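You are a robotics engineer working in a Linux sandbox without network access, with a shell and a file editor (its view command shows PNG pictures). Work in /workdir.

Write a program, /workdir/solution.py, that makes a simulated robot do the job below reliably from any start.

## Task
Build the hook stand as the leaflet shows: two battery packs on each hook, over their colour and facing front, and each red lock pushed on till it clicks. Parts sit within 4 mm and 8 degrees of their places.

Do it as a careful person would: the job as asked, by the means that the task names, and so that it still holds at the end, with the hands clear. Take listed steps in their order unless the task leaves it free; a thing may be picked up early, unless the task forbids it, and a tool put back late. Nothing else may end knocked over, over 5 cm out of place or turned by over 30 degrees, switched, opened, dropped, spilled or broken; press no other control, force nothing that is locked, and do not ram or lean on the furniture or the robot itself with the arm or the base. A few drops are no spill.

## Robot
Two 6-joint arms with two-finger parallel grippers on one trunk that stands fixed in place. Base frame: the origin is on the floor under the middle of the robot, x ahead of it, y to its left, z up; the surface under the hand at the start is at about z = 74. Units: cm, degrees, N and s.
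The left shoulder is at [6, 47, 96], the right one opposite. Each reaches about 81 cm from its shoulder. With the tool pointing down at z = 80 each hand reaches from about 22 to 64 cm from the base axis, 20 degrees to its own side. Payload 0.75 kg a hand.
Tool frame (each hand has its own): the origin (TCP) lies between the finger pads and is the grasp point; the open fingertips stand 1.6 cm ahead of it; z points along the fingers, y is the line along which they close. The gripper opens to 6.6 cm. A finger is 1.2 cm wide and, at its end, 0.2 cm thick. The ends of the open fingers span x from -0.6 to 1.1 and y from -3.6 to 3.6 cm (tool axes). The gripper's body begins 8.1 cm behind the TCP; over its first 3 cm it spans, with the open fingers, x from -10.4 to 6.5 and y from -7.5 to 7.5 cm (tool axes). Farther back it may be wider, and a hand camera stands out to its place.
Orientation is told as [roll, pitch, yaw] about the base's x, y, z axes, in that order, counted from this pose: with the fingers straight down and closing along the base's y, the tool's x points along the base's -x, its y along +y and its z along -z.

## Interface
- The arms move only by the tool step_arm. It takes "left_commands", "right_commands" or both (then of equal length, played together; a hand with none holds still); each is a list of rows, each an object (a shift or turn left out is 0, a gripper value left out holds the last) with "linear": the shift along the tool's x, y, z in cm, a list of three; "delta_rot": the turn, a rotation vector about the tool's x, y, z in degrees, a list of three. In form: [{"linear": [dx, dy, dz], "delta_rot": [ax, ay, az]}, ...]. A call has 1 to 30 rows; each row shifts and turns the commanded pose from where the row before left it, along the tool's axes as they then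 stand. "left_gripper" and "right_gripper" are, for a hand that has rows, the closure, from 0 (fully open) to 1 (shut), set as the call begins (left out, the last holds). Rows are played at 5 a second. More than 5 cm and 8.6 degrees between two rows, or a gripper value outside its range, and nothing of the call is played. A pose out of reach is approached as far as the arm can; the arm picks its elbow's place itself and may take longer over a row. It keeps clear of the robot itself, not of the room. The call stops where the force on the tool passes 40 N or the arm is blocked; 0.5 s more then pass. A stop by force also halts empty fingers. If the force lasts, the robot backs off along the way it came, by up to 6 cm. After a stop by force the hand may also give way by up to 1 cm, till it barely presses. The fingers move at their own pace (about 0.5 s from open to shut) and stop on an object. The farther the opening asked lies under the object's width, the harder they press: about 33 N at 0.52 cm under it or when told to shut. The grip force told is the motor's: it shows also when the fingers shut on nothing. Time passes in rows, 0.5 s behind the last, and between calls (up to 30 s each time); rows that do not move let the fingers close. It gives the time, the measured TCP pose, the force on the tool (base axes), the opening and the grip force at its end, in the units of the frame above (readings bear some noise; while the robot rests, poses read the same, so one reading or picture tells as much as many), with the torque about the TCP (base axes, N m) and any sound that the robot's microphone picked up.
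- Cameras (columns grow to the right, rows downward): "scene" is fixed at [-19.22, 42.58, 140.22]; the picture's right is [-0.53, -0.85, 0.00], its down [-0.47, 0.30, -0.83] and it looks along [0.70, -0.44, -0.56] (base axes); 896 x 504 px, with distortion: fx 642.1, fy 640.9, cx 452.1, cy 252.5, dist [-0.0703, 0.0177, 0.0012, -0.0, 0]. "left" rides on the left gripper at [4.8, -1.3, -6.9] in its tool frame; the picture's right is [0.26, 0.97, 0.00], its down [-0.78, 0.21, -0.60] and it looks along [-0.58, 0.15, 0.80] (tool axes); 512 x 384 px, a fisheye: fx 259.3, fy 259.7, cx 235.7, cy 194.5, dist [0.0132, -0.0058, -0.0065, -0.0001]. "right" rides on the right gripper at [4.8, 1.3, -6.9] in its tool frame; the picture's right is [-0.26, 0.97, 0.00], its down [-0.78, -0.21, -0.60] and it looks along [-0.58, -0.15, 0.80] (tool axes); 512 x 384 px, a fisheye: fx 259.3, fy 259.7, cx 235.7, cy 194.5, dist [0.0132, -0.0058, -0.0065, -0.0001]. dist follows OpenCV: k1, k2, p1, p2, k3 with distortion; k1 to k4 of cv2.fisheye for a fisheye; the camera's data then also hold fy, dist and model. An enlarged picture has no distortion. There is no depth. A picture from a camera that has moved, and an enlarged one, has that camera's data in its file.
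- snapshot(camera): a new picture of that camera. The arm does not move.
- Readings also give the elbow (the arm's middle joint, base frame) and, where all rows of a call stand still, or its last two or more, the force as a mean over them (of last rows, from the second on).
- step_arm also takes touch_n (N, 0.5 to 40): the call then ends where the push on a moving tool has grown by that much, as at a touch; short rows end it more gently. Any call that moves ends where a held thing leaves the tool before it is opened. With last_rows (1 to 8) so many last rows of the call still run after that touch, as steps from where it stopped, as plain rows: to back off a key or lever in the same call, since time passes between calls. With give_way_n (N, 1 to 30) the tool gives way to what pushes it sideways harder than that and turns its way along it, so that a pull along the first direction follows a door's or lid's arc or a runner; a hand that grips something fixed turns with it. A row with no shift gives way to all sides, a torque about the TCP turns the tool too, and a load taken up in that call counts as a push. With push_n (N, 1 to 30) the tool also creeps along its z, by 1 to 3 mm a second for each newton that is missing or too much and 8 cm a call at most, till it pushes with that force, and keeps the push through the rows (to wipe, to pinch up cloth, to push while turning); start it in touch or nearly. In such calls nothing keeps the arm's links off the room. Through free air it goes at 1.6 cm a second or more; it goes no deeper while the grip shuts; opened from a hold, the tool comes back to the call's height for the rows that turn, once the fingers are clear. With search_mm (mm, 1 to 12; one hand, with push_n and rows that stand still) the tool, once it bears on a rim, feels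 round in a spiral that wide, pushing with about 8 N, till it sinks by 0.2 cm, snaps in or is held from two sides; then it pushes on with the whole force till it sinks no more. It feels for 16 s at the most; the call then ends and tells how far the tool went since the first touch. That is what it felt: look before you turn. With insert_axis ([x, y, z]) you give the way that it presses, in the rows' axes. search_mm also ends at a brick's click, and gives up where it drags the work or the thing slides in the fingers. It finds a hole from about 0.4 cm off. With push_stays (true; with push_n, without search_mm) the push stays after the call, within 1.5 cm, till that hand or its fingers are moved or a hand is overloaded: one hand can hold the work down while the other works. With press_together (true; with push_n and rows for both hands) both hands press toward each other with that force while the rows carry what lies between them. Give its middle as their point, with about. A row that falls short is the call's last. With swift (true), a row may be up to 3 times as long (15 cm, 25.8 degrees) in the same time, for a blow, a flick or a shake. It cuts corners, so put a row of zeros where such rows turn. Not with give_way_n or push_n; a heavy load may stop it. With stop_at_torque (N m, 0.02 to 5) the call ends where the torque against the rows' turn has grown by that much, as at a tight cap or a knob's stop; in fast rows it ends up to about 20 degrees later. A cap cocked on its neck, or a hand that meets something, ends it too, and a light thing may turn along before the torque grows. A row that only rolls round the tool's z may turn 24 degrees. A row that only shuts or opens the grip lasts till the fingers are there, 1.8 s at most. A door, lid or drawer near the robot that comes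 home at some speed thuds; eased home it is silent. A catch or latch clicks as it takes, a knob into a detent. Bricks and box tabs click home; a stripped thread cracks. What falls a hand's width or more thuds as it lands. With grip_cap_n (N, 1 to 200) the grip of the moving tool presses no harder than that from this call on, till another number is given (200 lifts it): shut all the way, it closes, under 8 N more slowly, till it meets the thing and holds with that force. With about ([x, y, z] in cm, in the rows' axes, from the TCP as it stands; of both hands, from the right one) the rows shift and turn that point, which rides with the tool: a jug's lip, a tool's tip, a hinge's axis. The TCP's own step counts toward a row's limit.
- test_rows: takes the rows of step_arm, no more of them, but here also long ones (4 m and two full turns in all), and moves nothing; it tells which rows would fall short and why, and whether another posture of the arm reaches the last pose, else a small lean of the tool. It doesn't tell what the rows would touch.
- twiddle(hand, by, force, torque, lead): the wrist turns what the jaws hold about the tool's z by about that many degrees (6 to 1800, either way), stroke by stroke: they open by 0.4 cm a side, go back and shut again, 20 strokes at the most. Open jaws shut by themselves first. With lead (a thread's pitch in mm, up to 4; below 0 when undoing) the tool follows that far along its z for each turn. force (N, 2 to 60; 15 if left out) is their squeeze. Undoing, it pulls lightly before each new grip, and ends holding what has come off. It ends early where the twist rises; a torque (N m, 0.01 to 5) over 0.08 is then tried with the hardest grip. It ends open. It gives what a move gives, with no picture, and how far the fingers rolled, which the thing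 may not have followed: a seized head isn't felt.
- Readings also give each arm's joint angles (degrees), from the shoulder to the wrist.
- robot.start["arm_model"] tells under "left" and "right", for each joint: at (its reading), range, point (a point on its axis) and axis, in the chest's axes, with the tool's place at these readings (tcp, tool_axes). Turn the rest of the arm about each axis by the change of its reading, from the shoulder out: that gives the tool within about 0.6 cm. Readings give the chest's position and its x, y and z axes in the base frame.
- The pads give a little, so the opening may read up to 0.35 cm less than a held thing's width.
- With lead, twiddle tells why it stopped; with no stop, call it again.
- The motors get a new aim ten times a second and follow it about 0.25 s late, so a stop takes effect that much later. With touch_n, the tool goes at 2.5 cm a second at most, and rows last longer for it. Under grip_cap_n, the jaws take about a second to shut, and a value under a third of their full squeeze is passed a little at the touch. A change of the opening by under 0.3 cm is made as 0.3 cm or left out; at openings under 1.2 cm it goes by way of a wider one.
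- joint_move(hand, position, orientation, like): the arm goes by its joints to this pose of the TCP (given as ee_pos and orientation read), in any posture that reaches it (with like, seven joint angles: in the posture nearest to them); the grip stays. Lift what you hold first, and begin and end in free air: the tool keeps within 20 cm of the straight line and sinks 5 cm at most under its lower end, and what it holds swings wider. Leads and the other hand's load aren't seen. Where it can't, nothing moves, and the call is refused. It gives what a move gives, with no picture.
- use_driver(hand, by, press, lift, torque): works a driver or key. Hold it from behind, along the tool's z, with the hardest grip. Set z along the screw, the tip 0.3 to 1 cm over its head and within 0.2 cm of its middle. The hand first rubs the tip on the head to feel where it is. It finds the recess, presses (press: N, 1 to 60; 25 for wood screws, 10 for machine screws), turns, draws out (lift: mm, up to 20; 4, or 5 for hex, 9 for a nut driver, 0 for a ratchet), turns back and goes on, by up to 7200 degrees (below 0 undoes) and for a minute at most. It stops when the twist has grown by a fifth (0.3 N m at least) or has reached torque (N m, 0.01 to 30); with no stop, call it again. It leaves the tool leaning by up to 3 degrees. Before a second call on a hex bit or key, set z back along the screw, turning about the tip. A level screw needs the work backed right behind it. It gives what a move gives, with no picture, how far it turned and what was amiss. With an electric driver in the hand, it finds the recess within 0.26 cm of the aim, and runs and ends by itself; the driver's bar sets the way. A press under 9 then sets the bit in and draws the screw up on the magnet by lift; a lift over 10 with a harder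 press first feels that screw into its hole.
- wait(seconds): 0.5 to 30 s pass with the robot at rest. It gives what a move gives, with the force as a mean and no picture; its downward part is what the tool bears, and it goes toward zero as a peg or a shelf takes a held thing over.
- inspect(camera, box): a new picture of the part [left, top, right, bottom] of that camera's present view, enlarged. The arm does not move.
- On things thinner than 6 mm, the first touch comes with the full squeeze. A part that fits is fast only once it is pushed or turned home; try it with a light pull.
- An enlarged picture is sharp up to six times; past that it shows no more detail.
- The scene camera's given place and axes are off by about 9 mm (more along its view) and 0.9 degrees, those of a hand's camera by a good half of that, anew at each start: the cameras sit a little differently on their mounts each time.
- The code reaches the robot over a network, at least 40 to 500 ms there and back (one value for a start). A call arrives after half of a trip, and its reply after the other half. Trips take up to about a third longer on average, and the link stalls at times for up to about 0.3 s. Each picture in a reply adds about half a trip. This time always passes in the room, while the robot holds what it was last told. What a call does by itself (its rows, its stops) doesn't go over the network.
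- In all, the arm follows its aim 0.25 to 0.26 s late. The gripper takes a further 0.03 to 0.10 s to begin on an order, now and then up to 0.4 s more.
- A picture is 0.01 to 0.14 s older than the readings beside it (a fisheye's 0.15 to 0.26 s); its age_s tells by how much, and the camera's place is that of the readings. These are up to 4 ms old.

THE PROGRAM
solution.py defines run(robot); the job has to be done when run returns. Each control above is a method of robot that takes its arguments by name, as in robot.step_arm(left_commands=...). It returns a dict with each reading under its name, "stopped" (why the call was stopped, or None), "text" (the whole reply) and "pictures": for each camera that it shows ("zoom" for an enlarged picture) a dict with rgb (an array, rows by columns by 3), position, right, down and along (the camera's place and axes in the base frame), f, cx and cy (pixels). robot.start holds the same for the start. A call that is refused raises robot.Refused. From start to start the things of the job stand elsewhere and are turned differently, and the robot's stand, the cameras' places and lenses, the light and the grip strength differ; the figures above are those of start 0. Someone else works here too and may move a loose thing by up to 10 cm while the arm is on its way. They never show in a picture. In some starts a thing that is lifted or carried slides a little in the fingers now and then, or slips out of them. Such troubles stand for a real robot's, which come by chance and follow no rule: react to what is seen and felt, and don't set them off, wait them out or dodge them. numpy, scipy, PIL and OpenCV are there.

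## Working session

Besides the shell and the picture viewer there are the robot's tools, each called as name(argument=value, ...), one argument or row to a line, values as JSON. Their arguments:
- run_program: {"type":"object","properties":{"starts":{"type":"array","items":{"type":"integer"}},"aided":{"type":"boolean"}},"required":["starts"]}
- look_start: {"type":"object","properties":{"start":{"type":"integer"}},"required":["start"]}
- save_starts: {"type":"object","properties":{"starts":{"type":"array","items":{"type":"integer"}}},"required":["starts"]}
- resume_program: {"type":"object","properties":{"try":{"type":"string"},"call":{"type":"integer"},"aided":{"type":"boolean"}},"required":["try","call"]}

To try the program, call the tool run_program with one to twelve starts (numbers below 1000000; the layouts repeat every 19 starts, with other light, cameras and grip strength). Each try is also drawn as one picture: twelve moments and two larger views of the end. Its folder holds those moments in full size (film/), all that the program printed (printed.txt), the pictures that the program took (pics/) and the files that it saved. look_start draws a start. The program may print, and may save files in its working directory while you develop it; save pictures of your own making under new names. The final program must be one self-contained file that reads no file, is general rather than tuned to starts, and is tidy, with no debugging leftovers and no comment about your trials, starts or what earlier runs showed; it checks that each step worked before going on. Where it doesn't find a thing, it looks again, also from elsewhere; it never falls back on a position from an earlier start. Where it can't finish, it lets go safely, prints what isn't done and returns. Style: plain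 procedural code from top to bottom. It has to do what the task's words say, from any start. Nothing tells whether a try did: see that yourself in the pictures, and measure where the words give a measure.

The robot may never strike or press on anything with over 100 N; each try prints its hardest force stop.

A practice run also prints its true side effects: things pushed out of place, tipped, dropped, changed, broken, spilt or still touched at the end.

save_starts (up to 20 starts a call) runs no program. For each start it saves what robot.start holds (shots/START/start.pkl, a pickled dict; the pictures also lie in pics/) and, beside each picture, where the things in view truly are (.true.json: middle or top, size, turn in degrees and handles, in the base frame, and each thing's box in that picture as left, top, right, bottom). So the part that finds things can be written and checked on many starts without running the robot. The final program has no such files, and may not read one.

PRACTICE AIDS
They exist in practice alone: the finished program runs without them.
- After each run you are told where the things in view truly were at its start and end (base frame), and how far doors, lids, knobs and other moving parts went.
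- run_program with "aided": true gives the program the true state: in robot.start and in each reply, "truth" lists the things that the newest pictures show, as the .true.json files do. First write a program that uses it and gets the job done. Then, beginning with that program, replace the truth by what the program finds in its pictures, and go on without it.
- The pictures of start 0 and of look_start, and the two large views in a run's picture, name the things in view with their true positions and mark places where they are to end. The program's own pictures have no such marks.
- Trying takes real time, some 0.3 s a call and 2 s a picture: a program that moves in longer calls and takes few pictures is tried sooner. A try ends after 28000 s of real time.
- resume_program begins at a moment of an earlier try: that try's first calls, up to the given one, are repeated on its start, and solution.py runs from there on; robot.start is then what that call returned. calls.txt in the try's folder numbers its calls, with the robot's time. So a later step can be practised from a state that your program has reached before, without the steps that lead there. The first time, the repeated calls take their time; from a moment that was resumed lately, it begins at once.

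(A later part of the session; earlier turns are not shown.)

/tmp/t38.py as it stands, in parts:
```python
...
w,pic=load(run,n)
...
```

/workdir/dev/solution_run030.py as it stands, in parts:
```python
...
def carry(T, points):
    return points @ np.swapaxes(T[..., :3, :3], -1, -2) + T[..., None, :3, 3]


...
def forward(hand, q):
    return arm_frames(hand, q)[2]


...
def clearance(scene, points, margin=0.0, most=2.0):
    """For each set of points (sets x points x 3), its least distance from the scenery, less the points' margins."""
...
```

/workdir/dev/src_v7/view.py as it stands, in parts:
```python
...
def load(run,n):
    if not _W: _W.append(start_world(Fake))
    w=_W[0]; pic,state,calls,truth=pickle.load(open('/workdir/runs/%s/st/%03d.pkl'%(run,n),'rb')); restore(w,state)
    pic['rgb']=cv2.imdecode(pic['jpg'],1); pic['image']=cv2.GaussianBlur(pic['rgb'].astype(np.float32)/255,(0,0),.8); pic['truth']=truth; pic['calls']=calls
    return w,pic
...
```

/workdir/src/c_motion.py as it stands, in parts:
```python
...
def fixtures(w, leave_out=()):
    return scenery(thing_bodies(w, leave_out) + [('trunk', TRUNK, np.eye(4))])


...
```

run_program(
  starts=[228,232],
  aided=true,
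)

```text
start 228: the program ran to its end; ended at 132 s after 79 calls; force stops 0; side effects: none; picture: runs/031_start228/film.png
truly, at the start (base frame, cm): notched crossbar middle [35.8, -5.0, 76.3], turned -90.0 degrees; display hook middle [55.3, -27.2, 79.5], turned -90.0 degrees; battery pack middle [59.3, 34.5, 79.5], turned -90.0 degrees; battery pack middle [48.3, 17.3, 79.5], turned -90.0 degrees; display hook middle [55.3, -33.0, 79.5], turned -90.0 degrees; battery pack middle [59.3, 25.9, 79.5], turned -90.0 degrees; battery pack middle [37.3, 34.5, 79.5], turned -90.0 degrees; display hook middle [55.3, -38.8, 79.5], turned -90.0 degrees; battery pack middle [48.3, 25.9, 79.5], turned -90.0 degrees; battery pack middle [37.3, 17.3, 79.5], turned -90.0 degrees; display hook middle [55.3, -44.6, 79.5], turned -90.0 degrees; battery pack middle [59.3, 17.3, 79.5], turned -90.0 degrees; battery pack middle [48.3, 34.5, 79.5], turned -90.0 degrees; stop lock middle [42.3, -27.2, 75.7], turned -90.0 degrees; stop lock middle [42.3, -33.0, 75.7], turned -90.0 degrees; stop lock middle [42.3, -38.8, 75.7], turned -90.0 degrees
truly, at the end (base frame, cm): notched crossbar middle [55.3, -4.9, 90.8], turned -90.0 degrees; display hook middle [55.3, -27.2, 79.4], turned -90.0 degrees; battery pack middle [59.3, 34.5, 79.5], turned -90.0 degrees; battery pack middle [48.3, 17.3, 79.5], turned -90.0 degrees; display hook middle [55.3, -33.0, 79.4], turned -90.0 degrees; battery pack middle [59.3, 25.9, 79.5], turned -90.0 degrees; battery pack middle [37.3, 34.5, 79.5], turned -90.0 degrees; display hook middle [55.3, -38.8, 79.4], turned -90.0 degrees; battery pack middle [48.3, 25.9, 79.5], turned -90.0 degrees; battery pack middle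 [37.3, 17.3, 79.5], turned -90.0 degrees; display hook middle [55.3, -44.6, 79.4], turned -90.0 degrees; battery pack middle [59.3, 17.3, 79.5], turned -90.0 degrees; battery pack middle [48.3, 34.5, 79.5], turned -90.0 degrees; stop lock middle [42.3, -27.2, 75.7], turned -90.0 degrees; stop lock middle [42.3, -33.0, 75.7], turned -90.0 degrees; stop lock middle [42.3, -38.8, 75.7], turned -90.0 degrees
done True attempts 1

start 232: the program ran to its end; ended at 142 s after 81 calls; force stops 0; side effects: none; picture: runs/031_start232/film.png
truly, at the start (base frame, cm): notched crossbar middle [31.7, -14.9, 76.3], turned 97.0 degrees; display hook middle [55.3, -22.2, 79.5], turned -90.0 degrees; battery pack middle [59.3, 39.5, 79.5], turned -90.0 degrees; battery pack middle [48.3, 22.3, 79.5], turned -90.0 degrees; display hook middle [55.3, -28.0, 79.5], turned -90.0 degrees; battery pack middle [59.3, 30.9, 79.5], turned -90.0 degrees; battery pack middle [37.3, 39.5, 79.5], turned -90.0 degrees; display hook middle [55.3, -33.8, 79.5], turned -90.0 degrees; battery pack middle [48.3, 30.9, 79.5], turned -90.0 degrees; battery pack middle [37.3, 22.3, 79.5], turned -90.0 degrees; display hook middle [55.3, -39.6, 79.5], turned -90.0 degrees; battery pack middle [59.3, 22.3, 79.5], turned -90.0 degrees; battery pack middle [48.3, 39.5, 79.5], turned -90.0 degrees; stop lock middle [42.3, -22.2, 75.7], turned -90.0 degrees; stop lock middle [42.3, -28.0, 75.7], turned -90.0 degrees; stop lock middle [42.3, -33.8, 75.7], turned -90.0 degrees
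truly, at the end (base frame, cm): notched crossbar middle [55.3, 0.0, 90.8], turned 90.0 degrees; display hook middle [55.3, -22.2, 79.4], turned -90.0 degrees; battery pack middle [59.3, 39.5, 79.5], turned -90.0 degrees; battery pack middle [48.3, 22.3, 79.5], turned -90.0 degrees; display hook middle [55.3, -28.0, 79.4], turned -90.0 degrees; battery pack middle [59.3, 30.9, 79.5], turned -90.0 degrees; battery pack middle [37.3, 39.5, 79.5], turned -90.0 degrees; display hook middle [55.3, -33.8, 79.4], turned -90.0 degrees; battery pack middle [48.3, 30.9, 79.5], turned -90.0 degrees; battery pack middle [37.3, 22.3, 79.5], turned -90.0 degrees; display hook middle [55.3, -39.6, 79.4], turned -90.0 degrees; battery pack middle [59.3, 22.3, 79.5], turned -90.0 degrees; battery pack middle [48.3, 39.5, 79.5], turned -90.0 degrees; stop lock middle [42.3, -22.2, 75.7], turned -90.0 degrees; stop lock middle [42.3, -28.0, 75.7], turned -90.0 degrees; stop lock middle [42.3, -33.8, 75.7], turned -90.0 degrees
done True attempts 1
```

```bash
cd /workdir; cp dev/solution_run030.py solution.py; cmp solution.py runs/030_start221/solution.py && echo restored
```

```text
restored
```

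```bash
cd /workdir; for s in 228 232; do echo "-- $s"; paste <(sed -n 46,54p runs/030_start$s/calls.txt) <(sed -n 46,54p runs/031_start$s/calls.txt); grep "^plan" runs/031_start$s/log.txt | cut -c1-120; done; cat > /tmp/t51.py <<'EOF'
src=open('/workdir/src/view.py').read().split("if __name__")[0]; exec(src)
import glob,json
for s in (228,232):
    run='031_start%d'%s; plays=pickle.load(open('/workdir/runs/%s/plays.pkl'%run,'rb')); fs=sorted(glob.glob('/workdir/runs/%s/st/*.pkl'%run)); calls=np.array([pickle.load(open(f,'rb'))[2] for f in fs])
    p=next(p for p in plays if p['load'] and len(p['path'])>8); n=int(os.path.basename(fs[np.searchsorted(calls,p['call'])-1])[:-4]); w,_=load(run,n); h=p['hand']
    T=forward(h,p['path']+w['nodes'][h]['zero'])@w['nodes']['crossbar']['T']; P=carry(T,w['nodes']['crossbar']['shape']['points'])
    say(s,'call',p['call'],h,'room',clearance(fixtures(w,['crossbar']),P,most=9.).round(1),'z',(T[:,2,3]-74.8).round(0))
    for r in ('030','031'):
        J=sorted(glob.glob('/workdir/runs/%s_start%d/pics/*_zoom.json'%(r,s)),key=lambda f:int(os.path.basename(f).split('_')[0])); say(r,[np.round(json.load(open(J[k]))['position'],1).tolist() for k in (18,19)])
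EOF
python /tmp/t51.py 2>&1 | tail -8
```

```text
-- 228
46 93.1 s step_arm	46 96.1 s step_arm
47 94.9 s step_arm	47 97.9 s step_arm
48 95.0 s inspect	48 97.9 s inspect
49 95.0 s inspect	49 98.0 s inspect
50 99.3 s step_arm	50 104.2 s step_arm
51 100.1 s joint_move	51 110.8 s step_arm
52 100.9 s joint_move	52 110.9 s inspect
53 102.3 s step_arm	53 111.0 s inspect
54 106.7 s step_arm	54 111.1 s inspect
plan crossbar 3.1 r pt[0,7.4,1.4] z[0,-0.5,-0.9] y[1,0,0] width 6.60 [c34 p14 44s cpu11]
plan crossbar 1.5 r pt[0,7.4,1.4] z[0,-0.5,-0.9] y[1,0,0] width 0.94 [c49 p21 63s cpu15]
-- 232
46 98.4 s step_arm	46 99.1 s step_arm
47 100.2 s step_arm	47 100.9 s step_arm
48 102.1 s step_arm	48 102.7 s step_arm
49 102.2 s inspect	49 102.8 s inspect
50 102.4 s inspect	50 103.0 s inspect
51 106.4 s step_arm	51 109.8 s step_arm
52 107.2 s joint_move	52 116.3 s step_arm
53 108.1 s joint_move	53 116.4 s inspect
54 109.5 s step_arm	54 116.7 s inspect
plan crossbar 1.9 r pt[0,-7.4,1.4] z[0,0.5,-0.9] y[1,0,0] width 6.60 [c35 p14 47s cpu12]
plan crossbar 1.9 r pt[0,-7.4,1.4] z[0,0.5,-0.9] y[1,0,0] width 0.94 [c50 p21 63s cpu13]
228 call 50 right room [2.6 2.7 3.4 3.6 3.6 3.7 2.5 2.7 3.5 4.1 4.5 4.5 3.4 2.2 2.3 2.4 2.4] z [ 4.  5.  6.  7.  7.  9. 10. 12. 13. 15. 16. 16. 17. 18. 19. 19. 19.]
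030 [[36.1, -12.8, 85.2], [36.0, -12.8, 88.6]]
031 [[35.5, -12.8, 85.2], [35.3, -12.6, 88.7]]
232 call 51 right room [2.5 2.7 3.1 3.5 3.5 3.6 4.2 4.4 4.4 4.2 4.2 4.4 4.4 5.1 4.7 2.8 2.8 1.4 2.6 2.6] z [ 4.  4.  5.  5.  5.  7.  8.  9. 10. 11. 12. 14. 14. 14. 15. 16. 17. 18. 19. 19.]
030 [[33.1, -22.2, 85.3], [33.2, -22.1, 88.9]]
031 [[33.1, -22.1, 85.2], [33.2, -22.0, 88.8]]
```

```bash
cd /workdir && cmp solution.py dev/solution_run030.py && cmp solution.py runs/030_start221/solution.py && echo identical && python3 -m py_compile solution.py && wc -l solution.py && grep -nE "open\(|pickle|truth|np\.load|imread|imwrite" solution.py | head
```

```text
identical
2336 solution.py
```

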